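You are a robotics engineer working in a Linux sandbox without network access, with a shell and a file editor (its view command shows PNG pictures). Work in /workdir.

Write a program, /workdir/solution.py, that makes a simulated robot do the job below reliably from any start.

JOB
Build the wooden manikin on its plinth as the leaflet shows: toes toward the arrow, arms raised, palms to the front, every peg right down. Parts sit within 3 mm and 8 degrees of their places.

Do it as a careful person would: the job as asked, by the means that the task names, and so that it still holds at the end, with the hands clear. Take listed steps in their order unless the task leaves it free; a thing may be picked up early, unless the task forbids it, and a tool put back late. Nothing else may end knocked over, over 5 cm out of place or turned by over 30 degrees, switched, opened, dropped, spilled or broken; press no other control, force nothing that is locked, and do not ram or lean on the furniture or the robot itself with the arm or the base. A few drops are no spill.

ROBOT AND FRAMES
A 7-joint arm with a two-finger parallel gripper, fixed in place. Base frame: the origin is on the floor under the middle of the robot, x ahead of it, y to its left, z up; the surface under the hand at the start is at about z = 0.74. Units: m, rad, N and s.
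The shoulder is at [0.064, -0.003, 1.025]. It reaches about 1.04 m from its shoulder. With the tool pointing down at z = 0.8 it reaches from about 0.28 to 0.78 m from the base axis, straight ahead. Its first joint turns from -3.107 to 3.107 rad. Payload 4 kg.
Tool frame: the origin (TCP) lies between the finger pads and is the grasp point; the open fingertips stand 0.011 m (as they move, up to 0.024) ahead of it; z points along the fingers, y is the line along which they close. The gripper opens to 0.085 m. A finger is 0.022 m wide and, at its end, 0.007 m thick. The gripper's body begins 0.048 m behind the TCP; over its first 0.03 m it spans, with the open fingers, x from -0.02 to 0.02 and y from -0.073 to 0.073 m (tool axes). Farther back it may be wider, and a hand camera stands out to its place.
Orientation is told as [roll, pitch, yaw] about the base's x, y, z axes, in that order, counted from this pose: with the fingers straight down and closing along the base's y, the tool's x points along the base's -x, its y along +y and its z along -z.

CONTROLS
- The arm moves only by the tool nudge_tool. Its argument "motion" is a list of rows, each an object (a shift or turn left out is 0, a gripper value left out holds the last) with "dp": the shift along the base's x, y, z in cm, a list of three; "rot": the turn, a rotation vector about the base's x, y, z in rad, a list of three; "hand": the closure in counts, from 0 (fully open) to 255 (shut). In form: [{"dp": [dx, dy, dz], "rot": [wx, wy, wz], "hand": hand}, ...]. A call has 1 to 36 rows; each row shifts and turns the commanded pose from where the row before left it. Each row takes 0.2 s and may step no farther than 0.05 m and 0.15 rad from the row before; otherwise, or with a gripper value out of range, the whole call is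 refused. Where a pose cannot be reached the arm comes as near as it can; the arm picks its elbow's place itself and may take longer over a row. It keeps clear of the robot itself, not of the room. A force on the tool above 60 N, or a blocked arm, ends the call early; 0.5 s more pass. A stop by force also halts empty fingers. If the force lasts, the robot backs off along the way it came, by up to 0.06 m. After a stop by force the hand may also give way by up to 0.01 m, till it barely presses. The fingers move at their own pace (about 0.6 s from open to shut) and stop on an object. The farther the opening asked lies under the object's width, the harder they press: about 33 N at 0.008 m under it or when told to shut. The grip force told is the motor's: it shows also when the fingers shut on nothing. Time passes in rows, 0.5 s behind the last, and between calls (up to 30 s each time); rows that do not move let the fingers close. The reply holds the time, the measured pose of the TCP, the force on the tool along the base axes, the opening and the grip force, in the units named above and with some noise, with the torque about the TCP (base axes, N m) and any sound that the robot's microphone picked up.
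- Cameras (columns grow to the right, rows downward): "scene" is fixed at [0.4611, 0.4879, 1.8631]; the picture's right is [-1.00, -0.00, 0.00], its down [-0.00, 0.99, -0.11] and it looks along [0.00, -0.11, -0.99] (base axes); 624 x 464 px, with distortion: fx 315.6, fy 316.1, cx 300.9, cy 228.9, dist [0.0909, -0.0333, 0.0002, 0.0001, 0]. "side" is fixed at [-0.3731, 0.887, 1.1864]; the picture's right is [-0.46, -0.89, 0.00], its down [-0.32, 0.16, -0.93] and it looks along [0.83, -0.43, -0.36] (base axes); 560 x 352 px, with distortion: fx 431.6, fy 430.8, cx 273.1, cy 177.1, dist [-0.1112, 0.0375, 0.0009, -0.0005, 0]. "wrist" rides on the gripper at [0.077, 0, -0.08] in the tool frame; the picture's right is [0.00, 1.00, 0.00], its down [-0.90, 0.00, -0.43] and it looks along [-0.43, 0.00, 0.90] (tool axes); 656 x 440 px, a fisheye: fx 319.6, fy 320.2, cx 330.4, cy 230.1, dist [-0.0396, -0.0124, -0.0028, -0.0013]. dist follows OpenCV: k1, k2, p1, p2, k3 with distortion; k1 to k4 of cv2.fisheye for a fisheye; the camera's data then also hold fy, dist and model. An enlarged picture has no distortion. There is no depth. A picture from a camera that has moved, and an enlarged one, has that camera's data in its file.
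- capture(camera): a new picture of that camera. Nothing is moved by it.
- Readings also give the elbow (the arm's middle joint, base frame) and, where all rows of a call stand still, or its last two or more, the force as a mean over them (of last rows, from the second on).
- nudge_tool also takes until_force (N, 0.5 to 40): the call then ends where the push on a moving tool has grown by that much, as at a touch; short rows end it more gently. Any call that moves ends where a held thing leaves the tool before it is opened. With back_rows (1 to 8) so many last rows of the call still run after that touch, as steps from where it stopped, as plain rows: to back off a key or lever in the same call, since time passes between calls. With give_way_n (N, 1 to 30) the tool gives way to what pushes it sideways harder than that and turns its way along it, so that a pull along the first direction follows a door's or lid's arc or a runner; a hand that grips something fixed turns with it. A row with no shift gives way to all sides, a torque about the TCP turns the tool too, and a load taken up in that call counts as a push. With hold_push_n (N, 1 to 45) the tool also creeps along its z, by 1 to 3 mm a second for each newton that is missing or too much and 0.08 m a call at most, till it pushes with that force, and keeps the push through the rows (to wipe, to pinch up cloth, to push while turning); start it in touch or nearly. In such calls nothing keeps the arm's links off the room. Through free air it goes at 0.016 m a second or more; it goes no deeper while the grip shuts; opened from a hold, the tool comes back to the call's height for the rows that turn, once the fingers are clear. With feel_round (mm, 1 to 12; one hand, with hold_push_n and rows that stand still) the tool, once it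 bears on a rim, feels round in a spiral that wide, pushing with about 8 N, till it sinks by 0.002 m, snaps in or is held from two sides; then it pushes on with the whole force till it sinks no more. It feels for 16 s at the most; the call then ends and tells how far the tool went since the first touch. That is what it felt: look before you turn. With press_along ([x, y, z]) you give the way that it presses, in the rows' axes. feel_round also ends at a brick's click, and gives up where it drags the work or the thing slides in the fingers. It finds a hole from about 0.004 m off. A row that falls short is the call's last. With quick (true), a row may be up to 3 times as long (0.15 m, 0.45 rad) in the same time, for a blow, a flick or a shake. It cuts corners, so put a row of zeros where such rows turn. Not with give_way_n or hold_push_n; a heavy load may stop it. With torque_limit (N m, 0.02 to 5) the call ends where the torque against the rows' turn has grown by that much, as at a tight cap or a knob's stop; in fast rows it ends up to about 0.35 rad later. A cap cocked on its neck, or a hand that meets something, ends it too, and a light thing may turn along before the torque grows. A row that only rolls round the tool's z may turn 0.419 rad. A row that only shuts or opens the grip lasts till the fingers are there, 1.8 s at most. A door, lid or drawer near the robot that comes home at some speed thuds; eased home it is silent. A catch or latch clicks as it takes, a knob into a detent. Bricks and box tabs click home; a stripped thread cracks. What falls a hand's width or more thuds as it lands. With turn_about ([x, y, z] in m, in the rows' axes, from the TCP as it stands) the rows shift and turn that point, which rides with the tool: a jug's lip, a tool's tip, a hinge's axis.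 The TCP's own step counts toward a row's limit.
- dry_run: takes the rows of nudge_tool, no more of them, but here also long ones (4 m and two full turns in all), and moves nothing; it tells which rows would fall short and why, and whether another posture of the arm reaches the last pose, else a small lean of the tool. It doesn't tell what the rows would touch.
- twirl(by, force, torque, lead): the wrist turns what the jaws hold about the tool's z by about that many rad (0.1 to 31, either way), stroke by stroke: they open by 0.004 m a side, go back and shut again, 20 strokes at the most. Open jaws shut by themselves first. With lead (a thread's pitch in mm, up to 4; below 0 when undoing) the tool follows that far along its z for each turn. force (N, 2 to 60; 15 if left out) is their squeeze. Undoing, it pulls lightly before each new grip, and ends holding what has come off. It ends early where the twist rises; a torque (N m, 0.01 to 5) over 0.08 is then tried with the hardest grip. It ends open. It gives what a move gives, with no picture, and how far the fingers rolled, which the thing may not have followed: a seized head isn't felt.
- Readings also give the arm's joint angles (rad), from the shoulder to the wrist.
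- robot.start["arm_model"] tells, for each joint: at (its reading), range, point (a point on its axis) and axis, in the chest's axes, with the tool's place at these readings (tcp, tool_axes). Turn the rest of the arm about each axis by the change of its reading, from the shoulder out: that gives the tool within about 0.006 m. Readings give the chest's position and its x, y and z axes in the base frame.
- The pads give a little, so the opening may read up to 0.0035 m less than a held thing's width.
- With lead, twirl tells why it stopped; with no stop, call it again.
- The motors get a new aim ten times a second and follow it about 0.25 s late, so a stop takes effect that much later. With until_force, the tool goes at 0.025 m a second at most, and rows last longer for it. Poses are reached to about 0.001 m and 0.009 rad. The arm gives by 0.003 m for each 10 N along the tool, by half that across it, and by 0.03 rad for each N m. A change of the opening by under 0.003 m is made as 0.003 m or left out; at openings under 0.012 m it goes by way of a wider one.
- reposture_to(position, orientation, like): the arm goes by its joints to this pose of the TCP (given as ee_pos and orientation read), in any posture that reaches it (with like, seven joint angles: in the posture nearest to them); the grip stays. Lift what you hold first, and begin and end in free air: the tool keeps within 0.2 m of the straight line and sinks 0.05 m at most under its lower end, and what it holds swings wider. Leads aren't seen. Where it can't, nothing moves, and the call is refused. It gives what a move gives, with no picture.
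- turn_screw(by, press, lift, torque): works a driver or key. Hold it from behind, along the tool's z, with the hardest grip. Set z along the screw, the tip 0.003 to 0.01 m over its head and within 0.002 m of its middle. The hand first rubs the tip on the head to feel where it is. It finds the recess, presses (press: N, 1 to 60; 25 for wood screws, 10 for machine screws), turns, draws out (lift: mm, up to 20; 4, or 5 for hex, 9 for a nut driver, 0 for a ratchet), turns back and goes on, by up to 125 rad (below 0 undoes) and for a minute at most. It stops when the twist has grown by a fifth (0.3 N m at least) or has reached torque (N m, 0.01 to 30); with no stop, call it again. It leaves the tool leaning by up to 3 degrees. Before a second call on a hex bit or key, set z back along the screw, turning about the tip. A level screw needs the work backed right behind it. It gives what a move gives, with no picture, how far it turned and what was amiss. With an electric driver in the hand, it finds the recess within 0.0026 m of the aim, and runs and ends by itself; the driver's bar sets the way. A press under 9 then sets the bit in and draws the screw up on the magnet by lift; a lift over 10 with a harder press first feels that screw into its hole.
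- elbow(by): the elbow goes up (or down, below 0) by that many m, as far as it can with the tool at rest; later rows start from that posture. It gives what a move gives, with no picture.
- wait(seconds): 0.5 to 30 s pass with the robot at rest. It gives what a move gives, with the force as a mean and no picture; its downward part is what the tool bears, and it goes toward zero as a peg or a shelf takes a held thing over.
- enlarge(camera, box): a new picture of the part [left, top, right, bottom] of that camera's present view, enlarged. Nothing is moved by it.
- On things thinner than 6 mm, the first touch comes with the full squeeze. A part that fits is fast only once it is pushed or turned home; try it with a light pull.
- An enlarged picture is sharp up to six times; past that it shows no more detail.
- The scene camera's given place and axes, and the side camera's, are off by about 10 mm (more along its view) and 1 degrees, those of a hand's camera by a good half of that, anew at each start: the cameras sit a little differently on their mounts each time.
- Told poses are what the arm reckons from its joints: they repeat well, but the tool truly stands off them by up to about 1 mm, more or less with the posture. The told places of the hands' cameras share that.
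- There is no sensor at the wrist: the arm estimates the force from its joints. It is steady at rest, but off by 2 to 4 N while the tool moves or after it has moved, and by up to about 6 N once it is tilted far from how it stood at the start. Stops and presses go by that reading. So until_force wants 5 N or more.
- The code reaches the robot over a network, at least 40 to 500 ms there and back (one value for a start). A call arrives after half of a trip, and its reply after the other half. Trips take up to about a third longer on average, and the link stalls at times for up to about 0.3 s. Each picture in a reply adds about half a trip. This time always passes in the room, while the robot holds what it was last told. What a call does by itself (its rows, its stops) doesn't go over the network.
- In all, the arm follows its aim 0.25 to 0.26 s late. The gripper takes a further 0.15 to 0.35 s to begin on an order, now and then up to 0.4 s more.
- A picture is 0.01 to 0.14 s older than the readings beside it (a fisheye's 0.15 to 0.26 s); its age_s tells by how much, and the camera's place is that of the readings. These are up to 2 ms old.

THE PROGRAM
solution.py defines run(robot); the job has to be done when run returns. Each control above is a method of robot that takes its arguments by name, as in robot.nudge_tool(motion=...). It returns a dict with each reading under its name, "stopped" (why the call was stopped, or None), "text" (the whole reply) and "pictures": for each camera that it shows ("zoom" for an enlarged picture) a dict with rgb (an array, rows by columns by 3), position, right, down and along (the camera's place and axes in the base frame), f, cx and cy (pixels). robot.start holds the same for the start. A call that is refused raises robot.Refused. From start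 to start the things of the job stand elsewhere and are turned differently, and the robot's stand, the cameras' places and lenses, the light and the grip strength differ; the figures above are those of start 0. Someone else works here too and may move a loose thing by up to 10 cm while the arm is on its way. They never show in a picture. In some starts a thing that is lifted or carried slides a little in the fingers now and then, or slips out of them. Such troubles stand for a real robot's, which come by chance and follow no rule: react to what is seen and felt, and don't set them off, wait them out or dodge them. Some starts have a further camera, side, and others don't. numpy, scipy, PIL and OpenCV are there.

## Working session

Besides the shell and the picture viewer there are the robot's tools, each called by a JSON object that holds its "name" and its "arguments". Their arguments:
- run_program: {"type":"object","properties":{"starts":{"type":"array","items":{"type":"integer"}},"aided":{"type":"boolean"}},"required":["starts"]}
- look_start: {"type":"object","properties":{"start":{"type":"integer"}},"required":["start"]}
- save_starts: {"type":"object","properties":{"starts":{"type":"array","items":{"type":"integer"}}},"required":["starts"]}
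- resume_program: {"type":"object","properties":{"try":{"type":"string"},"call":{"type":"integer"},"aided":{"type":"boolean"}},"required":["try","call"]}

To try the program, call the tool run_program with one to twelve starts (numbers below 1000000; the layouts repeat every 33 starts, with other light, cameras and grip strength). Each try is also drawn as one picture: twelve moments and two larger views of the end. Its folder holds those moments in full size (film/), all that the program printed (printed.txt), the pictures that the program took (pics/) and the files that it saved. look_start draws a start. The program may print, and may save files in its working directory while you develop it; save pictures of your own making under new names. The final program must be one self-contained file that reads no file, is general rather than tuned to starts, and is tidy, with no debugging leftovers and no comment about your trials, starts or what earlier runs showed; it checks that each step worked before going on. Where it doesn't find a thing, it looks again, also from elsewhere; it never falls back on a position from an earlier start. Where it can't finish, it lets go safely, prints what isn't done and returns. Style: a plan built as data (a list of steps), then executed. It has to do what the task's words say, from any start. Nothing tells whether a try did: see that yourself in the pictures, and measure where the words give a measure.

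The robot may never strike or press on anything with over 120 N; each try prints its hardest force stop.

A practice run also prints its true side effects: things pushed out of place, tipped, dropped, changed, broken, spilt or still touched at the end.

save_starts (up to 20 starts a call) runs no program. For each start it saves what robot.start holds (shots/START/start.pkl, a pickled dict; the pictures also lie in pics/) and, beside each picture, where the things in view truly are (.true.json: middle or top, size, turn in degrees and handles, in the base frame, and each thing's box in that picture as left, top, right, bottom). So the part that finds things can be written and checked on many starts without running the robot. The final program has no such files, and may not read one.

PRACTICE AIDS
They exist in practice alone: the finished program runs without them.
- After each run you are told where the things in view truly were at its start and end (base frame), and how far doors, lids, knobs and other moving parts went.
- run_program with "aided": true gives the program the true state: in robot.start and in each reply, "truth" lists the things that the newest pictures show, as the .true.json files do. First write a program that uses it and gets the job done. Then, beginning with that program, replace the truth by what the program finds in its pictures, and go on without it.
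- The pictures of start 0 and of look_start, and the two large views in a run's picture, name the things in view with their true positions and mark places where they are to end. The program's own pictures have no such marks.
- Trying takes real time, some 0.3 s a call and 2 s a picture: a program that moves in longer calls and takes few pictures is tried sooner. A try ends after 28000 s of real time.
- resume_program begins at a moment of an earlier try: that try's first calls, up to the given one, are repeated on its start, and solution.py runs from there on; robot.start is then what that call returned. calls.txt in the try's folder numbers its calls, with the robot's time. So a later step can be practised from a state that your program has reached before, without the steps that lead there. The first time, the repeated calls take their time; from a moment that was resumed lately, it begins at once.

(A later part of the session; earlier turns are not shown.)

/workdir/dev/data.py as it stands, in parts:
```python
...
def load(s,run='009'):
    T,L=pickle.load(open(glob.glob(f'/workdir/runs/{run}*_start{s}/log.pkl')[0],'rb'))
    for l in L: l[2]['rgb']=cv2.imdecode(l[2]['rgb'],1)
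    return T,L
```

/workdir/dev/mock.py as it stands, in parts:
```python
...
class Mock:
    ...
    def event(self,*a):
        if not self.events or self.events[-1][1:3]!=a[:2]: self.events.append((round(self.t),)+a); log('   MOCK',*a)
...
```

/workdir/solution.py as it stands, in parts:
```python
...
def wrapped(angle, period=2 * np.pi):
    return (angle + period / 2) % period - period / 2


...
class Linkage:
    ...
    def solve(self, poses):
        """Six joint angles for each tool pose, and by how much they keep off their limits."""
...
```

```bash
cd /workdir; cat dev/mock.py dev/devhead.py dev/lib.py dev/dv.py dev/brief.py tmp/u.py dev/mont.py
```

```text
from dv import *
import glob,os
def room_file(s):
    f=sorted(glob.glob(f'/workdir/rooms/{s}.pkl')); return unpack(pickle.load(open(f[-1],'rb'))) if f else None
class Mock:
    class Refused(Exception): pass
    def __init__(self,s,seed=0):
        self.start=st=pickle.load(open(f'/workdir/shots/{s}/start.pkl','rb')); self.rng=np.random.default_rng(seed)
        self.tool=pose(Rotation.from_euler('xyz',st['orientation']).as_matrix()@DOWN,st['ee_pos']); self.aim=self.tool.copy()
        self.lens={k:v for k,v in st['pictures']['wrist'].items() if k!='rgb'}; self.mount=inverse(self.tool)@told_pose(self.lens)
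        self.E=pose(turn(self.rng.normal(0,.005,3)),self.rng.normal(0,.003,3)); self.K=Linkage(st)
        self.opening=.085; self.t=0; self.held=None; self.roll=st['joint angles'][6]; self.events=[]; self.calls=0; self.pics=0; self.hook=None
        R=room_file(s); self.boxes=[]
        if R:
            dz=R['table']-TABLE; self.parts=[Part(p.kind,shifted(p.pose,-Z*dz)) for p in [R['plinth']]+R['loose']]; self.edges=R['edges']; self.leaflet=R['leaflet']
            for t in R['trays']:
                c,(w,h),a=cv2.minAreaRect(t[:,:2].astype(np.float32)); self.boxes.append(apply(flat_pose(*c,TABLE,a*DEG),box_corners((-w/2+.004,-h/2+.004,0),(w/2-.004,h/2-.004,.017))))
        else:
            seen={}
            for f in glob.glob(f'/workdir/shots/{s}/pics/*.true.json'):
                d=json.load(open(f))
                for t in (d if isinstance(d,list) else d['things']): seen[(t['name'],tuple(t['centre']))]=t
            self.parts=sorted([min(truth_parts(t),key=lambda p:abs(p.skin[:,2].min()-TABLE)) for t in seen.values()],key=lambda p:p.kind is not PLINTH)
            self.edges=ConvexHull(table_outline(st['pictures']['scene'])).equations; self.leaflet=None
        if self.leaflet is not None: self.boxes.append(self.leaflet)
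        self.clouds=[skin(b,.004) for b in self.boxes]
        u=np.dstack(np.meshgrid(np.arange(656),np.arange(440))).astype(float); xy=(u-(self.lens['cx'],self.lens['cy']))/(self.lens['f'],self.lens['fy']); r=np.linalg.norm(xy,axis=2,keepdims=True)+1e-9
        A=np.linspace(0,1.3,500); a=np.interp(r,A*np.polyval([*self.lens['dist'][::-1],1],A**2),A); self.rays=np.dstack([xy/r*np.sin(a),np.cos(a)])
    def reply(self,stopped=None,force=(0,0,0)):
        self.calls+=1; q=self.K.solve(self.tool)[0][0]; self.roll+=wrapped(q[5]-self.roll)
        if self.hook: self.hook(self)
        return {'t':self.t,'ee_pos':self.tool[:3,3].tolist(),'orientation':Rotation.from_matrix(self.tool[:3,:3]@DOWN).as_euler('xyz').tolist(),'opening':self.opening,'wrist_force':list(force),'torque':[0,0,0],'grasp_force':33. if self.held else 0.,
                'chest position':self.start['chest position'],'joint angles':[q[0],q[1],0,q[2],q[3],q[4],self.roll],'stopped':stopped,'text':''}
    def event(self,*a):
        if not self.events or self.events[-1][1:3]!=a[:2]: self.events.append((round(self.t),)+a); log('   MOCK',*a)
    def seat(self,p):
        best=(None,None)
        for o in self.parts:
            if o is p: continue
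            for sk in o.kind.sockets:
                root=apply(p.pose,X*.017*(p.kind is HIPS)); d=root-apply(o.pose,sk)
                if np.abs(d[:2]).max()<.005 and -.004<d[2]<.011 and p.pose[2,2]>.95: best=(o,d)
        return best
    def check(self):
        pieces,planes=gripper(self.opening); back=inverse(self.tool)
        if min(apply(self.tool,c)[:,2].min() for c in pieces)<TABLE-.0003: self.event('HIT','table')
        for name,pts in [(p.kind.name,p.skin) for p in self.parts if not self.held or p is not self.held[0]]+[('box',c) for c in self.clouds]:
            l=apply(back,pts); l=l[(np.abs(l[:,:2]).max(1)<.11)&(l[:,2]<.03)]
            if len(l):
                g=min(beyond(pl,l).min() for pl in planes)
                if g<-.0004: self.event('HIT',name,round(g*1e3,1))
            if self.held:
                p=self.held[0]; l=apply(inverse(p.pose),pts); l=l[np.linalg.norm(l-p.kind.middle,axis=1)<p.kind.radius]
                if len(l) and self.seat(p)[0] is None and min(beyond(pl,l).min() for pl in p.kind.faces[:-1])<-.002: self.event('HELD HIT',name)
    def grip(self,w):
        if self.held and w>self.opening+.001:
            p=self.held[0]; self.held=None; o,d=self.seat(p)
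            if o is not None and d[2]<.008:
                self.event('seated',p.kind.name,d*1e3); yaw=heading(p.pose[:3,0]); y0=heading(o.pose[:3,0]); p.pose=flat_pose(*(p.pose[:3,3]-d),yaw-wrapped(yaw-y0,np.pi/2))
            else:
                h=p.skin[:,2].min()-TABLE; self.event('put',p.kind.name,round(h*1e3,1),round(min(np.arccos(min(1,u@p.pose[2,:3])) for u in steady_ups(p.kind.pieces))/DEG))
                if not .012<h<.02: p.pose=shifted(p.pose,-Z*h)
        if self.held: return
        if w<self.opening:
            for p in self.parts[1:]:
                l=apply(inverse(self.tool),p.skin); tip=fingertip(max(w,.015)); l=l[(abs(l[:,0])<.011)&(l[:,2]<tip)&(l[:,2]>tip-.0375)&(abs(l[:,1])<self.opening/2+.002)]
                if len(l) and np.ptp(l[:,1])>w:
                    c=(l[:,1].max()+l[:,1].min())/2; p.pose=shifted(p.pose,-c*self.tool[:3,1]); w=np.ptp(l[:,1])-.0004
                    self.held=(p,inverse(self.tool)@p.pose); self.event('gripped',p.kind.name,round(c*1e3,1))
        self.opening=w; self.check()
    def nudge_tool(self,motion,until_force=None,**k):
        assert 1<=len(motion)<=36
        for r in motion:
            dp=np.array(r.get('dp',[0,0,0]))/100; w=np.array(r.get('rot',[0,0,0.]))
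            if np.linalg.norm(dp)>.05 or np.linalg.norm(w)>.15: raise self.Refused(str(r))
        for r in motion:
            dp=np.array(r.get('dp',[0,0,0]))/100; w=np.array(r.get('rot',[0,0,0.])); self.t+=max(.2,np.linalg.norm(dp)/.025*bool(until_force))
            n=int(np.linalg.norm(dp)/(.001 if until_force and self.held else .02))+1
            for _ in range(n):
                self.aim=pose(turn(w/n)@self.aim[:3,:3],self.aim[:3,3]+dp/n); s,d=difference(self.aim,self.tool); old=self.tool
                self.tool=pose(turn(np.round(s/(.5*DEG))*.5*DEG)@self.tool[:3,:3],self.tool[:3,3]+np.round(d,3))
                if self.K.solve(self.tool)[1][0]<-.15: self.event('IK','limit')
                if self.held:
                    p=self.held[0]; p.pose=self.tool@self.held[1]; o,e=self.seat(p)
                    if d[2]<0 and ((o is not None and (e[2]<-.0005 or (np.abs(e[:2]).max()>.0011 and e[2]<.01))) or p.skin[:,2].min()<TABLE-.0005):
                        self.tool=old; self.aim=old.copy(); p.pose=old@self.held[1]; self.t+=1
                        if o is not None and e[2]>0: self.event('RIM',p.kind.name,e*1e3)
                        return self.reply('force',(0,0,until_force or 60))
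                if dp.any() or w.any(): self.check()
            if 'hand' in r: self.grip(.085*(1-r['hand']/255)); self.t+=.6
        self.t+=.7
        return self.reply()
    def wait(self,seconds): self.t+=seconds; return self.reply()
    def reposture_to(self,**k): self.aim=self.tool.copy(); return self.reply()
    def render(self,lens,rays):
        C=self.tool@self.E@self.mount; eye=C[:3,3]; D=rays@C[:3,:3].T; self.pics+=1
        depth=np.where(D[...,2]<-1e-3,(TABLE-eye[2])/np.minimum(D[...,2],-1e-3),9); P=eye+D*depth[...,None]
        im=np.where(((P[...,:2]@self.edges[:,:2].T+self.edges[:,2]).max(-1)<0)[...,None],(60,140,140),(130,100,70)).astype(np.float32)
        things=[(apply(p.pose,c),p.pose,f,(150,90,60) if p.kind is PLINTH else (215,180,130) if i==0 else (180,130,80),p) for p in self.parts for i,(c,f) in enumerate(zip(p.kind.pieces,p.kind.faces))]
        things+=[(b,np.eye(4),faces(b),(230,230,225) if b is self.leaflet else (100,100,108),None) for b in self.boxes]
        things+=[(apply(self.tool,c),self.tool,f,(40,40,42),None) for c,f in list(zip(*gripper(self.opening)))[:6]]
        for c,T,f,col,p in things:
            l=apply(inverse(C),c if p is not None and p.kind is not PLINTH else skin(c,.03))
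            if l[:,2].max()<.01: continue
            u=project(lens,l); a=np.maximum(np.floor(u.min(0))-2,0).astype(int); b=np.minimum(np.ceil(u.max(0))+3,im.shape[1::-1]).astype(int)
            if (b<=a).any(): continue
            sl=np.s_[a[1]:b[1],a[0]:b[0]]; d=(D[sl]@T[:3,:3]).astype(np.float32); e=apply(inverse(T),eye); s0=(f[:,:3]@e+f[:,3]).astype(np.float32); front=s0>0
            if not front.any(): continue
            rf=d@f[front,:3].T.astype(np.float32); tf=np.where(rf<0,-s0[front]/np.minimum(rf,-1e-9),9); k=tf.argmax(-1); t=tf.max(-1)
            hit=(t<depth[sl])&((d@(f[~front,:3].T/-s0[~front]).astype(np.float32)).max(-1)*t<1)
            n=f[front,:3][k]@T[:3,:3].T; shade=(.72+.3*(n@unit((.4,.3,.85))))[...,None]*col
            if p is not None:
                L=e+d*t[...,None]
                for sk in p.kind.sockets:
                    m=np.abs(L-sk)[...,:2].max(-1); top=abs(L[...,2]-sk[2])<2e-4; shade[top&(m<MOUTH)]*=.7; shade[top&(m<BORE)]*=.4
                if p.kind is PLINTH: shade[(L[...,2]>-1e-4)&(L[...,1]<-.038)&(abs(L[...,0])<L[...,1]+.05)]=235
            im[sl][hit]=shade[hit]; depth[sl][hit]=t[hit]
        im=cv2.GaussianBlur(im,(0,0),.8)+self.rng.normal(0,2,im.shape[:2])[...,None]
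        C=self.tool@self.mount
        return dict(lens,rgb=im.clip(0,255).astype(np.uint8),position=C[:3,3],right=C[:3,0],down=C[:3,1],along=C[:3,2])
    def capture(self,camera): return {'pictures':{'wrist':self.render(self.lens,self.rays)}}
    def enlarge(self,camera,box):
        assert 0<=box[0]<box[2]<=656 and 0<=box[1]<box[3]<=440,box
        r=self.rays[[box[1],box[3]-1],[box[0],box[2]-1]]; r=r[:,:2]/r[:,2:]; N=440; f=N/np.ptp(r,axis=0).max(); c=N/2-f*r.mean(0)
        u=np.dstack(np.meshgrid(np.arange(N),np.arange(N)))
        return {'pictures':{'zoom':self.render({'f':f,'cx':c[0],'cy':c[1]},unit(np.dstack([(u-c)/f,np.ones((N,N))])))}}
import sys as _sys, pickle as _pickle, time as _time
_LOG = [None]
_CLOCK = [None]
def log(*a):
    np.set_printoptions(precision=2, suppress=True, linewidth=200)
    t = '%4.0f' % _CLOCK[0].reply['t'] if _CLOCK[0] else ''
    if _LOG[0]: print(t, *a, file=_LOG[0], flush=True)
_KEPT = []
def _pack(x):
    if isinstance(x, View):
        return ('View', dict(x.lens), cv2.imencode('.jpg', x.raw, [1, 97])[1], vars(x.posture), x.errors)
    if isinstance(x, Part): return ('Part', x.kind.name, x.pose)
    if isinstance(x, dict): return {k: _pack(v) for k, v in x.items()}
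    if isinstance(x, (list, tuple)): return [_pack(y) for y in x]
    return x
def unpack(x):
    if isinstance(x, tuple) and x[0] == 'View':
        p = Posture.__new__(Posture)
        if len(x) == 6: vars(p).update(told=x[3], opening=x[4], motions=np.zeros((6, 5))); e = np.r_[turn_vector(x[5][:3, :3]), x[5][:3, 3], np.zeros(5)]
        else: vars(p).update(x[3]); e = x[4]
        return View(dict(x[1], rgb=cv2.imdecode(x[2], 1)), p, e)
    if isinstance(x, tuple): return Part(next(k for k in (PLINTH, *KINDS) if k.name == x[1]), x[2])
    if isinstance(x, dict): return {k: unpack(v) for k, v in x.items()}
    if isinstance(x, list): return [unpack(y) for y in x]
    return x
def keep(name, x):
    if _LOG[0] is None or _LOG[0] is _sys.stdout: return
    _KEPT.append(name)
    _pickle.dump(_pack(x), open('k%03d_%s.pkl' % (len(_KEPT), name), 'wb'))
import glob,sys
_src=''.join(open(f).read() for f in sorted(glob.glob('/workdir/dev/src/*.py'))+['/workdir/dev/devhead.py'])
open('/workdir/tmp/built.py','w').write(_src)
exec(compile(_src,'/workdir/tmp/built.py','exec'))
np.set_printoptions(precision=3,suppress=True,linewidth=200)
from mont import mont
import pickle,json,time
LOG=_LOG
from lib import *
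from data import load
KN={'foot':FOOT,'shin':SHIN,'thigh':THIGH,'hips':HIPS,'chest':CHEST,'head':HEAD,'upper arm':UPPER_ARM,'forearm':FOREARM,'hand':HAND}
def kind_of(t): return KN.get(t['name'].replace('manikin ',''),PLINTH)
def views_of(s):
    T,L=load(s)
    st=pickle.load(open(f'/workdir/shots/{s}/start.pkl','rb'))
    tool=pose(Rotation.from_euler('xyz',st['orientation']).as_matrix()@DOWN,st['ee_pos'])
    mount=inverse(tool)@told_pose(st['pictures']['wrist'])
    return T,[(tag,P,View(p,told_pose(p)@inverse(mount),.085,np.eye(4))) for tag,P,p in L]
def draw(view,parts,others=(),crop=None,reach=1*MM):
    im=view.rgb[...,::-1].astype(np.uint8).copy()
    for part in parts:
        pts,_,_,m,c=edge_misses(view,part,reach,others)
        for q,mm,cc in zip(view.pixels(pts),m,c):
            cv2.circle(im,tuple(np.round(q*8).astype(int)),8,(0,200,0) if cc>.3 and abs(mm)<.4*MM else (0,0,255),-1,cv2.LINE_AA,3)
    if crop:
        u=view.pixels(parts[0].skin); c=(u.min(0)+u.max(0))/2; h=(u.max(0)-u.min(0)).max()/2+crop
        im=cv2.getRectSubPix(im,(int(2*h),int(2*h)),(float(c[0]),float(c[1])))
    return im
def truth_parts(t):
    k=kind_of(t); y=t['yaw']*DEG; tl=t['tilt']*DEG; Rs=[]
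    for j in range(4 if t['tilt']>1 else 1):
        Rs.append(turn(Z*y)@turn(turn(Z*j*np.pi/2)@X*tl))
    if t['tilt']>60: Rs+=[turn(Z*(y+j*np.pi/2))@turn(X*tl) for j in range(1,4)]
    return [Part(k,pose(R,np.array(t['centre'])-R@k.middle)) for R in Rs]
import sys,re,glob
for f in sorted(glob.glob(f'/workdir/runs/{sys.argv[1]}_start*/log.txt')):
    o=[]
    for l in open(f):
        w=l.split()
        if w[1]=='heap': o.append('|'+w[2].strip('[]'))
        elif w[1]=='spot': m=re.search(r'\] ([a-z ]+) \[.*\] ([\d.]+)',l); o.append(m.group(1)[:3]+m.group(2)[1:] if m else '-')
        elif w[1]=='lead': o.append(('L'+w[2] if w[2]!='inf' else '')+('t'+w[4] if w[4]!='0' else ''))
        else: o.append('\n'+l.strip()[:130]+'\n')
    print(f.split('/')[-2],' '.join(o).replace('\n \n','\n'))
import os; os.environ['OMP_NUM_THREADS']=os.environ['OPENBLAS_NUM_THREADS']='1'
import sys; sys.path.insert(0,'/workdir/dev')
from mock import *
cv2.setNumThreads(1)
LOG[0]=sys.stdout
robot=Mock(int(sys.argv[1])); run(robot); print(robot.pics,robot.calls,[e for e in robot.events if e[1] not in('gripped','seated')])
import sys,cv2,numpy as np,glob
def mont(files,out,cols=4,size=480,rot=False,label=True):
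    ims=[]
    for f in files:
        im=cv2.imread(f) if isinstance(f,str) else f
        if rot: im=im[::-1,::-1]
        s=size/max(im.shape[:2]); im=cv2.resize(im,None,fx=s,fy=s,interpolation=cv2.INTER_AREA)
        c=np.zeros((size,size,3),np.uint8); c[:im.shape[0],:im.shape[1]]=im[:size,:size]
        if label and isinstance(f,str): cv2.putText(c,f.split('/')[-1][:-4],(3,14),0,.5,(0,0,255),1)
        ims.append(c)
    while len(ims)%cols: ims.append(np.zeros_like(ims[0]))
    cv2.imwrite(out,np.vstack([np.hstack(ims[i:i+cols]) for i in range(0,len(ims),cols)]))
if __name__=='__main__':
    mont(sys.argv[4:],sys.argv[1],int(sys.argv[2]),abs(int(sys.argv[3])),int(sys.argv[3])<0)
```

View /workdir/start0/pics/000_side.png

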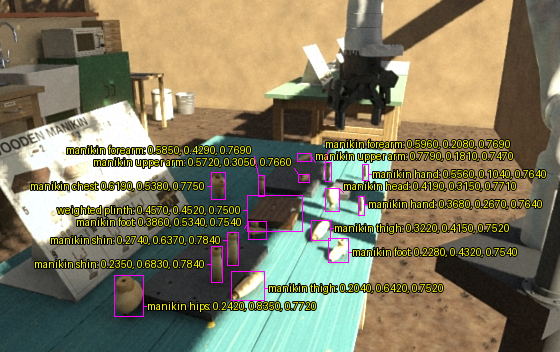

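```bash
cd /workdir; wc tmp/u.txt; cut -c1-200 tmp/u.txt | sed -n 55,220p
```

```text
  222  2077 10962 tmp/u.txt
 466    down to 0.2 [0 0 0] True
 466    MOCK seated shin [-0.1   0.27  0.23]
 479    SITS [ 0.3  -0.48  0.02] [-0.04 -0.03  0.07] 0.66
 479 == right thigh cost 1.17 final w 24.3 tilts 42 45 tcp [16.7  -0.05 46.61]
 485    at pick [-0.01  0.05  0.02] [0.03 0.01 0.01] 0.96
 489    MOCK gripped thigh -0.3
 491    closed 24.0 for 24.3 [0 0 0] 33.0
 503    in hand [ 0.02 -0.05 -0.18] [ 0.06 -0.05 -0.18] ray -0.15 sup 0.81
 503    socket right shin [-0.1   0.03 -0.02] [ 0.15  0.14 -0.07] 0.59
 506    settled [ 0.17 -0.35 14.02] [ 0.01 -0.05  0.19]
 509    down to 7.0 [0 0 0] False
 511    down to 3.0 [0 0 0] False
 512       stopped: force [0 0 6]
 513    down to 0.0 [0 0 0] True
 513    MOCK seated thigh [ 0.02 -0.33  0.  ]
 526    SITS [-0.    0.06  0.02] [ 0.02  0.01 -0.34] 0.86
 526 == left thigh cost 2.00 final w 24.2 tilts 19 75 tcp [20.4  -5.47 38.03]
 538    at pick [-0.02  0.03  0.01] [ 0.04  0.03 -0.03] 0.97
 543    MOCK gripped thigh 0.0
 544    closed 23.9 for 24.2 [0 0 0] 33.0
 559    MOCK IK limit
 573    in hand [ 0.08 -0.09 -0.64] [ 0.07 -0.48  0.14] ray -0.55 sup 0.62
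 573    socket left shin [ 0.05 -0.11 -0.  ] [-0.01 -0.13 -0.01] 0.52
 589    settled [ 0.04  0.02 13.67] [-0.04  0.07  0.04]
 592    down to 6.7 [0 0 0] False
 594    down to 2.7 [0 0 0] False
 596       stopped: force [0 0 6]
 596    down to -0.3 [0 0 0] True
 596    MOCK seated thigh [-0.06  0.03 -0.34]
 600    MOCK IK limit
 610    SITS [0.04 0.04 0.02] [-0.05 -0.    0.68] 0.80
 610 == hips cost 1.89 final w 29.6 tilts 51 60 tcp [-14.01   3.75  47.37]
 618    at pick [ 0.03 -0.04 -0.  ] [-0.06 -0.06  0.01] 0.97
 622    MOCK gripped hips 0.5
 623    closed 29.8 for 29.6 [0 0 0] 33.0
 632    in hand [ 0.01 -0.16 -0.04] [ 0.14  0.03 -0.05] ray -0.03 sup 0.74
 632    socket left thigh [ 0.03 -0.04 -0.  ] [ 0.05 -0.02 -0.04] 0.51
 632    socket right thigh [ 0.08 -0.07 -0.01] [-0.03 -0.09 -0.01] 0.40
 636    settled [-0.15 -0.12 13.06] [ 0.14 -0.25 -0.12]
 639    down to 7.1 [0 0 0] False
 641    down to 3.1 [0 0 0] False
 642       stopped: force [0 0 6]
 643    down to 0.1 [0 0 0] True
 643    MOCK seated hips [-0.15 -0.08  0.04]
 655    SITS [-0.08  0.02  0.02] [ 0.02  0.03 -0.04] 0.85
 655 == chest cost 0.49 final w 36.0 tilts 30 30 tcp [ 5.56  0.   44.63]
 664    at pick [ 0.02  0.01 -0.11] [ 0.04 -0.21 -0.01] 0.97
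 667    MOCK gripped chest 0.2
 668    closed 35.8 for 36.0 [0 0 0] 33.0
 677    in hand [-0.02 -0.03 -0.13] [ 0.08 -0.23  0.05] ray -0.09 sup 0.89
 677    socket hips [-0.26  0.3  -0.02] [0.31 0.14 0.8 ] 0.63
 680    settled [-0.01 -0.2  13.24] [-0.11 -0.07 -0.16]
 683    down to 7.2 [0 0 0] False
 685    down to 3.2 [0 0 0] False
 687       stopped: force [0 0 6]
 688    down to 0.2 [0 0 0] True
 688    MOCK seated chest [-0.2  -0.18  0.24]
 698    SITS [ 0.2  -0.13  0.02] [ 0.01 -0.01  0.  ] 0.88
 698 == head cost 0.06 final w 33.2 tilts 15 15 tcp [ 2.96  0.   43.53]
 708    at pick [0.02 0.02 0.04] [ 0.15  0.   -0.  ] 0.97
 712    MOCK gripped head -0.4
 713    closed 33.0 for 33.2 [0 0 0] 33.0
 715    MOCK IK limit
 730    in hand [-0.04  0.03 -0.01] [ 0.04 -0.12  0.42] ray 0.01 sup 0.93
 730    socket chest [-0.03 -0.    0.03] [-0.01 -0.02  0.  ] 0.79
 732    settled [-0.19  0.17 13.91] [-0.2   0.17 -0.29]
 736    down to 6.9 [0 0 0] False
 738    down to 2.9 [0 0 0] False
 739       stopped: force [0 0 6]
 740    down to -0.1 [0 0 0] True
 740    MOCK seated head [-0.14  0.24 -0.09]
 751    SITS [-0.01  0.05 -0.03] [ 0.09  0.08 -0.41] 0.87
 751 == right upper arm cost 0.48 final w 18.0 tilts 15 15 tcp [ 3.21  0.   19.47]
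 760    at pick [-0.03  0.02  0.  ] [-0.    0.12  0.03] 0.97
 764    MOCK gripped upper arm 0.1
 765    closed 17.8 for 18.0 [0 0 0] 33.0
 775    in hand [-0.11 -0.06  0.07] [ 0.1  -0.19  0.05] ray 0.12 sup 0.97
 775    socket chest [-0.01 -0.07  0.08] [-0.06  0.03 -0.1 ] 0.70
 778    settled [ 0.3   0.27 13.73] [ 0.02  0.1  -0.44]
 781    down to 6.7 [0 0 0] False
 783    down to 2.7 [0 0 0] False
 785       stopped: force [0 0 6]
 786    down to -0.3 [0 0 0] True
 786    MOCK seated upper arm [ 0.43  0.18 -0.03]
 797    SITS [-0.03 -0.04 -0.06] [-0.09 -0.   -0.06] 0.86
 797 == left upper arm cost 3.70  w 16.2 tilts 15 15 tcp [ 9.09  5.1  30.14]
 805    at pick [-0.    0.05  0.  ] [ 0.06 -0.03  0.04] 0.97
 809    MOCK gripped upper arm -0.4
 811    closed 15.9 for 16.2 [0 0 0] 33.0
 823    in hand [-0.01 -0.01 -0.01] [-0.02  0.08 -0.01] ray -0.00 sup 0.93
 828       stopped: force [0 0 5]
 828    MOCK put upper arm -0.1 1
 831    MOCK IK limit
 849 == left upper arm cost 0.75 final w 16.2 tilts 12 15 tcp [14.49  0.   29.85]
 858    at pick [-0.04  0.04 -0.01] [0.11 0.13 0.01] 0.97
 861    MOCK gripped upper arm 0.1
 862    closed 15.9 for 16.2 [0 0 0] 33.0
 871    in hand [-0.04 -0.13  0.03] [ 0.29 -0.01  0.03] ray 0.05 sup 0.84
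 871    socket chest [-0.    0.07 -0.03] [-0.05  0.08  0.08] 0.86
 875    settled [-0.03 -0.06 13.65] [ 0.33  0.08 -0.03]
 878    down to 6.7 [0 0 0] False
 880    down to 2.7 [0 0 0] False
 882       stopped: force [0 0 6]
 883    down to -0.3 [0 0 0] True
 883    MOCK seated upper arm [ 0.04 -0.16 -0.25]
 894    SITS [ 0.05  0.01 -0.1 ] [ 0.24 -0.21  0.07] 0.90
 894 == right forearm cost 0.06 final w 15.0 tilts 15 15 tcp [-0.84 -3.12 36.64]
 902    at pick [-0.02 -0.04  0.01] [-0.01 -0.01  0.01] 0.96
 905    MOCK gripped forearm 0.1
 906    closed 14.7 for 15.0 [0 0 0] 33.0
 909    MOCK IK limit
 936    in hand [-0.08 -0.02  0.06] [ 0.1   0.03 -0.32] ray 0.10 sup 0.93
 936    socket right upper arm [-0.01 -0.05 -0.03] [-0.04 -0.03  0.1 ] 0.91
 951    settled [-0.02  0.07 13.77] [ 0.09 -0.5  -0.02]
 954    down to 6.8 [0 0 0] False
 956    down to 2.8 [0 0 0] False
 958       stopped: force [0 0 6]
 958    down to -0.2 [0 0 0] True
 958    MOCK seated forearm [-0.09  0.08 -0.25]
 970    MOCK IK limit
 986    SITS [0.06 0.04 0.09] [ 0.05 -0.04 -0.16] 0.87
 986 == left forearm cost 0.06 final w 15.0 tilts 15 15 tcp [-0.   -3.23 36.64]
1009    at pick [ 0.   -0.03  0.  ] [0.01 0.03 0.01] 0.96
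1013    MOCK gripped forearm -0.3
1015    closed 14.8 for 15.0 [0 0 0] 33.0
1017    MOCK IK limit
1070    in hand [-0.08  0.03  0.09] [-0.11  0.09  0.51] ray 0.12 sup 0.95
1070    socket left upper arm [-0.1  -0.04 -0.01] [-0.1   0.22 -0.06] 0.89
1107    settled [ 0.41 -0.08 13.69] [-0.25 -0.2   0.02]
1111    down to 6.7 [0 0 0] False
1113    down to 2.7 [0 0 0] False
1114       stopped: force [0 0 6]
1115    down to -0.3 [0 0 0] True
1115    MOCK seated forearm [ 0.34 -0.05 -0.28]
1118    MOCK IK limit
1222    SITS [0.07 0.05 0.06] [-0.02 -0.   -0.09] 0.88
1222 == right hand cost 0.36 final w 21.0 tilts 15 15 tcp [ 0.    3.18 28.86]
1310    at pick [-0.02 -0.03 -0.  ] [ 0.05 -0.01 -0.07] 0.96
1314    MOCK gripped hand -0.0
1315    closed 21.0 for 21.0 [0 0 0] 33.0
1318    MOCK IK limit
1632    in hand [-0.04 -0.11  0.03] [-0.04  0.06  0.08] ray 0.05 sup 0.97
1632    socket right forearm [ 0.02  0.02 -0.02] [ 0.01 -0.07 -0.03] 0.71
1900    settled [-0.03  0.12 13.68] [-0.75 -0.4  -0.04]
1903    down to 6.7 [0 0 0] False
1905    down to 2.7 [0 0 0] False
1907       stopped: force [0 0 6]
1907    down to -0.3 [0 0 0] True
1907    MOCK seated hand [-0.11  0.28 -0.3 ]
1910    MOCK IK limit
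2829    SITS [-0.02 -0.01 -0.01] [-0.05  0.11  0.04] 0.88
2829 == left hand cost 0.64 final w 21.0 tilts 15 15 tcp [ 0.    3.18 28.86]
3611    at pick [-0.    0.03  0.01] [ 0.07  0.01 -0.05] 0.96
3616    MOCK gripped hand 0.2
3617    closed 21.0 for 21.0 [0 0 0] 33.0
3628    MOCK IK limit
6395    in hand [-0.07 -0.09  0.09] [ 0.06  0.15 -0.11] ray 0.11 sup 0.98
6395    socket left forearm [0.   0.01 0.01] [ 0.08 -0.04 -0.01] 0.67
8772    settled [ 0.15  0.   13.64] [-0.14 -0.15 -0.06]
8775    down to 6.6 [0 0 0] False
8777    down to 2.6 [0 0 0] False
8779       stopped: force [0 0 6]
8779    down to -0.4 [0 0 0] True
8779    MOCK seated hand [ 0.13  0.06 -0.28]
8783    MOCK IK limit
17213    SITS [0.24 0.   0.08] [-0.01 -0.43 -0.4 ] 0.70
```

```bash
cd /workdir; python3 - <<'E'
s=open('dev/mock.py').read()
s=s.replace("""                if self.K.solve(self.tool)[1][0]<-.15: self.event('IK','limit')
""","""                q,m=self.K.solve(self.tool); self.roll+=wrapped(q[0,5]-self.roll)
                if m[0]<-.15 or abs(self.roll)>3.05: self.event('IK','limit',q[0],self.roll)
""")
open('dev/mock.py','w').write(s)
E
python3 -c "
import pickle;s=pickle.load(open('shots/0/start.pkl','rb'));print(s['arm_model']['range'])"
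cat dev/src/*.py dev/devhead.py > solution.py
(time python3 tmp/u.py 0 > tmp/u.txt) 2>&1 | grep real; grep -E "IK|HIT|TROUBLE|DONE|==" tmp/u.txt | cut -c1-160; tail -1 tmp/u.txt
```

```text
[[-3.05433, 3.05433], [-2.19911, 2.19911], [-3.05433, 3.05433], [0.03491, 2.53073], [-3.05433, 3.05433], [-2.04204, 2.04204], [-3.05433, 3.05433]]
real	1m44.910s
 292 == right foot cost 0.64 final w 15.8 tilts 16 0 tcp [-0.    0.   33.65]
 338 == left foot cost 0.97 final w 15.8 tilts 16 0 tcp [-0.   -0.   38.65]
 383 == right shin cost 0.00 final w 18.0 tilts 0 0 tcp [-0.   -0.   50.19]
 428 == left shin cost 0.06 final w 18.0 tilts 15 15 tcp [ 0.83 -3.1  49.77]
 479 == right thigh cost 1.17 final w 24.3 tilts 42 45 tcp [16.7  -0.05 46.61]
 526 == left thigh cost 2.00 final w 24.2 tilts 19 75 tcp [20.4  -5.47 38.03]
 582 == hips cost 1.89 final w 29.6 tilts 51 60 tcp [-14.01   3.75  47.37]
 625 == chest cost 0.49 final w 36.0 tilts 30 30 tcp [ 5.56  0.   44.63]
 670 == head cost 0.06 final w 33.2 tilts 15 15 tcp [ 2.96  0.   43.53]
 718 == right upper arm cost 0.48 final w 18.0 tilts 15 15 tcp [ 3.21  0.   19.47]
 765 == left upper arm cost 3.70  w 16.2 tilts 15 15 tcp [ 9.09  5.1  30.14]
 809 == left upper arm cost 0.76 final w 16.2 tilts 12 15 tcp [14.49  0.   29.85]
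 852 == right forearm cost 0.06 final w 15.0 tilts 15 15 tcp [-0.84 -3.12 36.64]
 898 == left forearm cost 0.06 final w 15.0 tilts 15 15 tcp [-0.   -3.23 36.64]
 951 == right hand cost 0.36 final w 21.0 tilts 15 15 tcp [ 0.    3.18 28.86]
 997 == left hand cost 0.64 final w 21.0 tilts 15 15 tcp [ 0.    3.18 28.86]
1049 DONE cpu 104.754947485
244 579 [(795, 'put', 'upper arm', np.float64(0.0), 0)]
```

{"name": "run_program", "arguments": {"starts": [0,3,4,9], "aided": true}}

```text
start 0: the program ran to its end; ended at 996 s after 575 calls; force stops 0; side effects: none; picture: runs/016_start0/film.png
truly, at the start (base frame, m): weighted plinth middle [0.457, 0.452, 0.75], turned -40.0 degrees; manikin hips middle [0.242, 0.835, 0.772], turned 136.0 degrees; manikin chest middle [0.619, 0.538, 0.775], turned 175.0 degrees; manikin head middle [0.419, 0.315, 0.771], turned -123.0 degrees; manikin foot middle [0.228, 0.432, 0.754], turned -166.0 degrees; manikin shin middle [0.235, 0.683, 0.784], turned -49.0 degrees; manikin thigh middle [0.204, 0.642, 0.752], turned 27.0 degrees; manikin upper arm middle [0.572, 0.305, 0.766], turned 135.0 degrees; manikin forearm middle [0.585, 0.429, 0.769], turned 122.0 degrees; manikin hand middle [0.556, 0.104, 0.764], turned -5.0 degrees; manikin foot middle [0.386, 0.534, 0.754], turned 27.0 degrees; manikin shin middle [0.274, 0.637, 0.784], turned -49.0 degrees; manikin thigh middle [0.322, 0.415, 0.752], turned 36.0 degrees; manikin upper arm middle [0.779, 0.181, 0.747], turned 103.0 degrees; manikin forearm middle [0.596, 0.208, 0.769], turned 89.0 degrees; manikin hand middle [0.368, 0.267, 0.764], turned 165.0 degrees
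truly, at the end (base frame, m): weighted plinth middle [0.457, 0.452, 0.75], turned -40.0 degrees; manikin hips middle [0.242, 0.835, 0.772], turned 136.0 degrees; manikin chest middle [0.619, 0.538, 0.775], turned 175.0 degrees; manikin head middle [0.419, 0.315, 0.771], turned -123.0 degrees; manikin foot middle [0.466, 0.436, 0.767], turned -40.0 degrees; manikin shin middle [0.475, 0.447, 0.812], turned -40.0 degrees; manikin thigh middle [0.204, 0.642, 0.752], turned 27.0 degrees; manikin upper arm middle [0.572, 0.305, 0.766], turned 135.0 degrees; manikin forearm middle [0.585, 0.429, 0.769], turned 122.0 degrees; manikin hand middle [0.556, 0.104, 0.764], turned -5.0 degrees; manikin foot middle [0.439, 0.457, 0.767], turned -40.0 degrees; manikin shin middle [0.449, 0.468, 0.812], turned -40.0 degrees; manikin thigh middle [0.449, 0.468, 0.877], turned -130.0 degrees; manikin upper arm middle [0.779, 0.181, 0.747], turned 103.0 degrees; manikin forearm middle [0.596, 0.208, 0.769], turned 89.0 degrees; manikin hand middle [0.368, 0.267, 0.764], turned 165.0 degrees

start 3: the program ran to its end; ended at 1185 s after 767 calls; force stops 0; side effects: none; picture: runs/016_start3/film.png
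truly, at the start (base frame, m): weighted plinth middle [0.505, -0.092, 0.75], turned 167.0 degrees; manikin hips middle [0.631, -0.037, 0.77], turned -173.0 degrees; manikin chest middle [0.464, -0.52, 0.775], turned 2.0 degrees; manikin head middle [0.336, -0.199, 0.771], turned 152.0 degrees; manikin foot middle [0.312, 0.285, 0.754], turned -109.0 degrees; manikin shin middle [0.4, 0.18, 0.784], turned -87.0 degrees; manikin thigh middle [0.329, 0.237, 0.752], turned 40.0 degrees; manikin upper arm middle [0.47, -0.29, 0.766], turned 90.0 degrees; manikin forearm middle [0.34, -0.382, 0.769], turned 34.0 degrees; manikin hand middle [0.48, 0.006, 0.764], turned -126.0 degrees; manikin foot middle [0.355, -0.071, 0.754], turned -159.0 degrees; manikin shin middle [0.404, 0.12, 0.784], turned -87.0 degrees; manikin thigh middle [0.511, 0.336, 0.752], turned -56.0 degrees; manikin upper arm middle [0.47, -0.431, 0.766], turned -90.0 degrees; manikin forearm middle [0.719, -0.226, 0.769], turned 108.0 degrees; manikin hand middle [0.6, -0.518, 0.764], turned 130.0 degrees
truly, at the end (base frame, m): weighted plinth middle [0.505, -0.092, 0.75], turned 167.0 degrees; manikin hips middle [0.631, -0.037, 0.77], turned -173.0 degrees; manikin chest middle [0.464, -0.52, 0.775], turned 2.0 degrees; manikin head middle [0.336, -0.199, 0.771], turned 152.0 degrees; manikin foot middle [0.523, -0.089, 0.767], turned 167.0 degrees; manikin shin middle [0.52, -0.103, 0.812], turned -14.0 degrees; manikin thigh middle [0.329, 0.237, 0.752], turned 40.0 degrees; manikin upper arm middle [0.47, -0.29, 0.766], turned 90.0 degrees; manikin forearm middle [0.34, -0.382, 0.769], turned 34.0 degrees; manikin hand middle [0.48, 0.006, 0.764], turned -126.0 degrees; manikin foot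 middle [0.49, -0.081, 0.767], turned 168.0 degrees; manikin shin middle [0.487, -0.095, 0.812], turned -102.0 degrees; manikin thigh middle [0.52, -0.103, 0.877], turned -14.0 degrees; manikin upper arm middle [0.47, -0.431, 0.766], turned -90.0 degrees; manikin forearm middle [0.719, -0.226, 0.769], turned 108.0 degrees; manikin hand middle [0.6, -0.518, 0.764], turned 130.0 degrees

start 4: the program ran to its end; ended at 1448 s after 873 calls; force stops 0; side effects: none; picture: runs/016_start4/film.png
truly, at the start (base frame, m): weighted plinth middle [0.504, -0.061, 0.75], turned 179.0 degrees; manikin hips middle [0.575, 0.367, 0.77], turned -33.0 degrees; manikin chest middle [0.6, -0.222, 0.775], turned 51.0 degrees; manikin head middle [0.648, -0.517, 0.771], turned 61.0 degrees; manikin foot middle [0.333, 0.05, 0.754], turned -19.0 degrees; manikin shin middle [0.47, 0.19, 0.784], turned -90.0 degrees; manikin thigh middle [0.627, -0.016, 0.752], turned 131.0 degrees; manikin upper arm middle [0.47, -0.29, 0.766], turned 90.0 degrees; manikin forearm middle [0.371, -0.414, 0.769], turned -45.0 degrees; manikin hand middle [0.333, -0.412, 0.764], turned 86.0 degrees; manikin foot middle [0.358, -0.115, 0.754], turned -81.0 degrees; manikin shin middle [0.47, 0.13, 0.784], turned -90.0 degrees; manikin thigh middle [0.638, 0.133, 0.752], turned 16.0 degrees; manikin upper arm middle [0.47, -0.431, 0.766], turned -90.0 degrees; manikin forearm middle [0.672, -0.271, 0.769], turned -100.0 degrees; manikin hand middle [0.729, -0.33, 0.764], turned 105.0 degrees
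truly, at the end (base frame, m): weighted plinth middle [0.504, -0.061, 0.75], turned 179.0 degrees; manikin hips middle [0.503, -0.068, 0.934], turned 179.0 degrees; manikin chest middle [0.503, -0.068, 0.987], turned -1.0 degrees; manikin head middle [0.503, -0.068, 1.041], turned 179.0 degrees; manikin foot middle [0.487, -0.054, 0.767], turned 178.0 degrees; manikin shin middle [0.521, -0.069, 0.812], turned -91.0 degrees; manikin thigh middle [0.486, -0.068, 0.877], turned -1.0 degrees; manikin upper arm middle [0.564, -0.07, 1.02], turned -1.0 degrees; manikin forearm middle [0.415, -0.066, 1.057], turned 179.0 degrees; manikin hand middle [0.414, -0.066, 1.098], turned -1.0 degrees; manikin foot middle [0.521, -0.054, 0.767], turned 179.0 degrees; manikin shin middle [0.486, -0.068, 0.812], turned -1.0 degrees; manikin thigh middle [0.52, -0.069, 0.877], turned -1.0 degrees; manikin upper arm middle [0.443, -0.067, 1.02], turned 179.0 degrees; manikin forearm middle [0.592, -0.07, 1.057], turned -91.0 degrees; manikin hand middle [0.593, -0.07, 1.098], turned 179.0 degrees

start 9: the program ran to its end; ended at 1391 s after 895 calls; force stops 0; side effects: none; picture: runs/016_start9/film.png
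truly, at the start (base frame, m): weighted plinth middle [0.453, 0.391, 0.75], turned -45.0 degrees; manikin hips middle [0.406, 0.528, 0.77], turned 37.0 degrees; manikin chest middle [0.721, 0.428, 0.775], turned 53.0 degrees; manikin head middle [0.404, 0.299, 0.771], turned 13.0 degrees; manikin foot middle [0.126, 0.771, 0.754], turned 159.0 degrees; manikin shin middle [0.202, 0.654, 0.784], turned -57.0 degrees; manikin thigh middle [0.243, 0.426, 0.752], turned 71.0 degrees; manikin upper arm middle [0.537, 0.269, 0.766], turned 135.0 degrees; manikin forearm middle [0.309, 0.325, 0.769], turned 129.0 degrees; manikin hand middle [0.567, 0.451, 0.764], turned -51.0 degrees; manikin foot middle [0.149, 0.455, 0.754], turned 91.0 degrees; manikin shin middle [0.235, 0.604, 0.784], turned -57.0 degrees; manikin thigh middle [0.285, 0.364, 0.752], turned 4.0 degrees; manikin upper arm middle [0.637, 0.17, 0.766], turned -45.0 degrees; manikin forearm middle [0.703, 0.312, 0.769], turned 8.0 degrees; manikin hand middle [0.529, 0.079, 0.764], turned 29.0 degrees
truly, at the end (base frame, m): weighted plinth middle [0.453, 0.391, 0.75], turned -45.0 degrees; manikin hips middle [0.458, 0.396, 0.934], turned -44.0 degrees; manikin chest middle [0.458, 0.396, 0.987], turned 135.0 degrees; manikin head middle [0.458, 0.396, 1.041], turned 135.0 degrees; manikin foot middle [0.46, 0.374, 0.767], turned -44.0 degrees; manikin shin middle [0.47, 0.384, 0.812], turned -45.0 degrees; manikin thigh middle [0.446, 0.408, 0.877], turned -134.0 degrees; manikin upper arm middle [0.415, 0.439, 1.02], turned 135.0 degrees; manikin forearm middle [0.521, 0.334, 1.057], turned 46.0 degrees; manikin hand middle [0.522, 0.333, 1.098], turned 136.0 degrees; manikin foot middle [0.436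, 0.398, 0.767], turned -45.0 degrees; manikin shin middle [0.446, 0.408, 0.812], turned -135.0 degrees; manikin thigh middle [0.47, 0.384, 0.877], turned -134.0 degrees; manikin upper arm middle [0.501, 0.354, 1.02], turned -45.0 degrees; manikin forearm middle [0.395, 0.458, 1.057], turned 135.0 degrees; manikin hand middle [0.394, 0.459, 1.098], turned -45.0 degrees
```

```bash
cd /workdir; for s in 0 3 4 9; do cp runs/016_start$s/k*_room.pkl rooms/$s.pkl; done; sed -n '/explored/,$p' runs/016_start0/log.txt | cut -c1-150; sed -n '/== right thigh/,$p' runs/016_start3/log.txt | cut -c1-150
```

```text
 647 explored; missing [] surveys 1 [  7.28   3.24 -11.71   2.75  -4.5   -8.04  -1.76  -0.26   1.12   0.46  -0.71]
 647 == right foot cost 0.64 final w 15.8 tilts 17 0 tcp [-0.    0.   33.65]
 656    at pick [0.29 0.03 0.07] [-0.3  -0.39 -0.1 ] 0.96
 663    closed 16.0 for 15.8 [ 0.6 -0.8  0.3] 32.6
 676    in hand [-0.83 -0.09  1.09] [ 0.61 -1.2   1.22] ray 1.36 sup 0.59
 676    socket plinth [-0.26 -0.19 -0.  ] [ 0.29  0.12 -0.04] 0.75
 683    settled [-0.33  0.04 13.23] [-0.32 -0.08 -0.08]
 688    down to 7.7 [0.3 0.6 0.6] False
 691    down to 2.9 [0.7 0.1 0.6] False
 694    down to 0.2 [ 1.  -0.9  5. ] False
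 711    SITS [-0.08  0.05  0.52] [-0.06 -0.28  0.07] 0.83
 711 == left foot cost 1.01 final w 15.8 tilts 16 0 tcp [-0.   -0.   38.65]
 721    at pick [0.1  0.26 0.03] [0.   0.17 0.02] 0.96
 728    closed 15.7 for 15.8 [ 0.2  0.  -0.4] 32.6
 744    in hand [ 0.31 -0.25  0.16] [ 0.86 -0.42  0.48] ray -0.06 sup 0.73
 744    socket plinth [-0.2  -0.05 -0.03] [-0.22 -0.18  0.07] 0.84
 748    settled [-0.28  0.07 13.59] [ 0.07 -0.45  0.07]
 751       stopped: stopped in row 7: the force on the tool changed by as much as was asked; the commanded pose now lies on the row's line, as far alo
 753    down to 9.6 [ 0.7 -0.1  0.9] True
 754 TROUBLE the left foot missed its socket
 761    in hand [ 0.39 -0.08 -0.23] [-0.92  0.99 -0.37] ray -0.42 sup 0.72
 761    socket plinth [0.16 0.04 0.11] [ 0.35  0.11 -0.1 ] 0.78
 768    settled [ 0.17  0.26 13.54] [-0.42  0.19  0.21]
 773    down to 6.7 [0.1 0.3 1.4] False
 776    down to 2.1 [0.3 0.1 1.8] False
 779    down to 0.1 [-0.6 -0.3  5. ] False
 794    SITS [-0.22  0.57  0.07] [ 0.09 -0.2   0.16] 0.86
 794 == right shin cost 0.00 final w 18.0 tilts 0 0 tcp [-0.   -0.   50.19]
 807    at pick [-0.08  0.09  0.01] [ 0.01 -0.    0.21] 0.93
 815    closed 17.3 for 18.0 [-0.3 -1.   1.8] 32.8
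 825    in hand [-0.44  0.31  0.16] [0.64 0.21 0.78] ray 0.40 sup 0.68
 825       square -3.1 lead 16.3
 825    socket right foot [ 0.43  0.16 -0.24] [ 0.35 -0.17  0.04] 0.87
 829    settled [ 0.2  -0.03 13.86] [-0.04 -0.07 -0.08]
 833    down to 9.6 [-1.1 -1.2  4.4] False
 837    down to 0.1 [ 0.5 -0.8  2.1] False
 840    down to 0.1 [ 0.1 -1.4  4.3] False
 862    SITS [-0.05 -0.24 -0.07] [ 0.12  0.16 -0.69] 0.91
 862 == left shin cost 0.06 final w 18.0 tilts 15 15 tcp [ 0.83 -3.1  49.77]
 870    at pick [-0.03  0.02 -0.13] [-0.01  0.08  0.27] 0.97
 877    closed 17.3 for 18.0 [-1.3 -0.2  1.1] 33.0
 887    in hand [-0.65  0.14  0.62] [0.61 0.04 0.14] ray 0.89 sup 0.70
 887       square 1.6 lead 5.6
 887    socket left foot [ 0.58 -0.56  0.04] [ 0.14  0.15 -0.02] 0.88
 892    settled [ 0.08  0.05 13.78] [-0.44 -0.55  0.06]
 897    down to 7.2 [-0.1  0.2  0.8] False
 900    down to 2.8 [-0.7  0.1  1.2] False
 903    down to 0.1 [-1.   0.3  3.5] False
 919    SITS [-0.61  0.76 -0.16] [ 0.01 -0.08  0.02] 0.86
 919 == right thigh cost 2.10 final w 24.2 tilts 21 75 tcp [20.4  -5.47 38.03]
 935    at pick [-0.16 -0.35  0.29] [0.05 0.25 0.03] 0.95
 944    closed 23.7 for 24.2 [-0.4 -1.5  0.3] 32.8
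 964    in hand [ 1.4  -0.16  0.49] [0.26 0.47 0.67] ray -0.44 sup 0.84
 964       square 2.8 lead 9.8
 964    socket right shin [-0.33  0.32 -0.06] [ 0.   -0.14  0.03] 0.88
 968    settled [-0.02 -0.35 13.12] [ 0.2  -0.18 -0.05]
 973    down to 6.9 [0.3 0.3 0.4] False
 976    down to 2.8 [1.1 0.5 0.5] False
 979    down to 0.8 [1.2 0.4 4.2] False
 996    SITS [ 0.36 -0.09  0.32] [ 0.04 -0.1   0.6 ] 0.87
 996 TROUBLE there is no way to take the left thigh
 996 TROUBLE there is no way to take the left thigh
 996 TROUBLE there is no way to take the left thigh
1113 == right thigh cost 2.27 final w 24.2 tilts 20 75 tcp [20.4   5.47 38.03]
1127    at pick [0.27 0.02 0.4 ] [ 0.16 -0.14  0.11] 0.97
1132    closed 23.6 for 24.2 [-0.1 -2.3 -0.9] 40.6
1156    in hand [-0.64  0.18  1.01] [-0.95 -0.31  0.65] ray 1.19 sup 0.65
1156       square 0.4 lead 6.9
1156    socket right shin [ 0.02  0.16 -0.06] [-0.11 -0.12 -0.22] 0.78
1161    settled [-0.54  0.13 13.69] [-0.4   0.49  0.04]
1165    down to 7.3 [ 0.9 -0.2  0.1] False
1168    down to 3.3 [ 0.1 -0.2  0.3] False
1170    down to -0.0 [ 0.6 -1.   4.3] False
1185    SITS [ 0.11 -0.58  0.01] [ 0.24 -0.06 -2.36] 0.88
1185 TROUBLE there is no way to take the left thigh
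1185 TROUBLE there is no way to take the left thigh
1185 TROUBLE there is no way to take the left thigh
```

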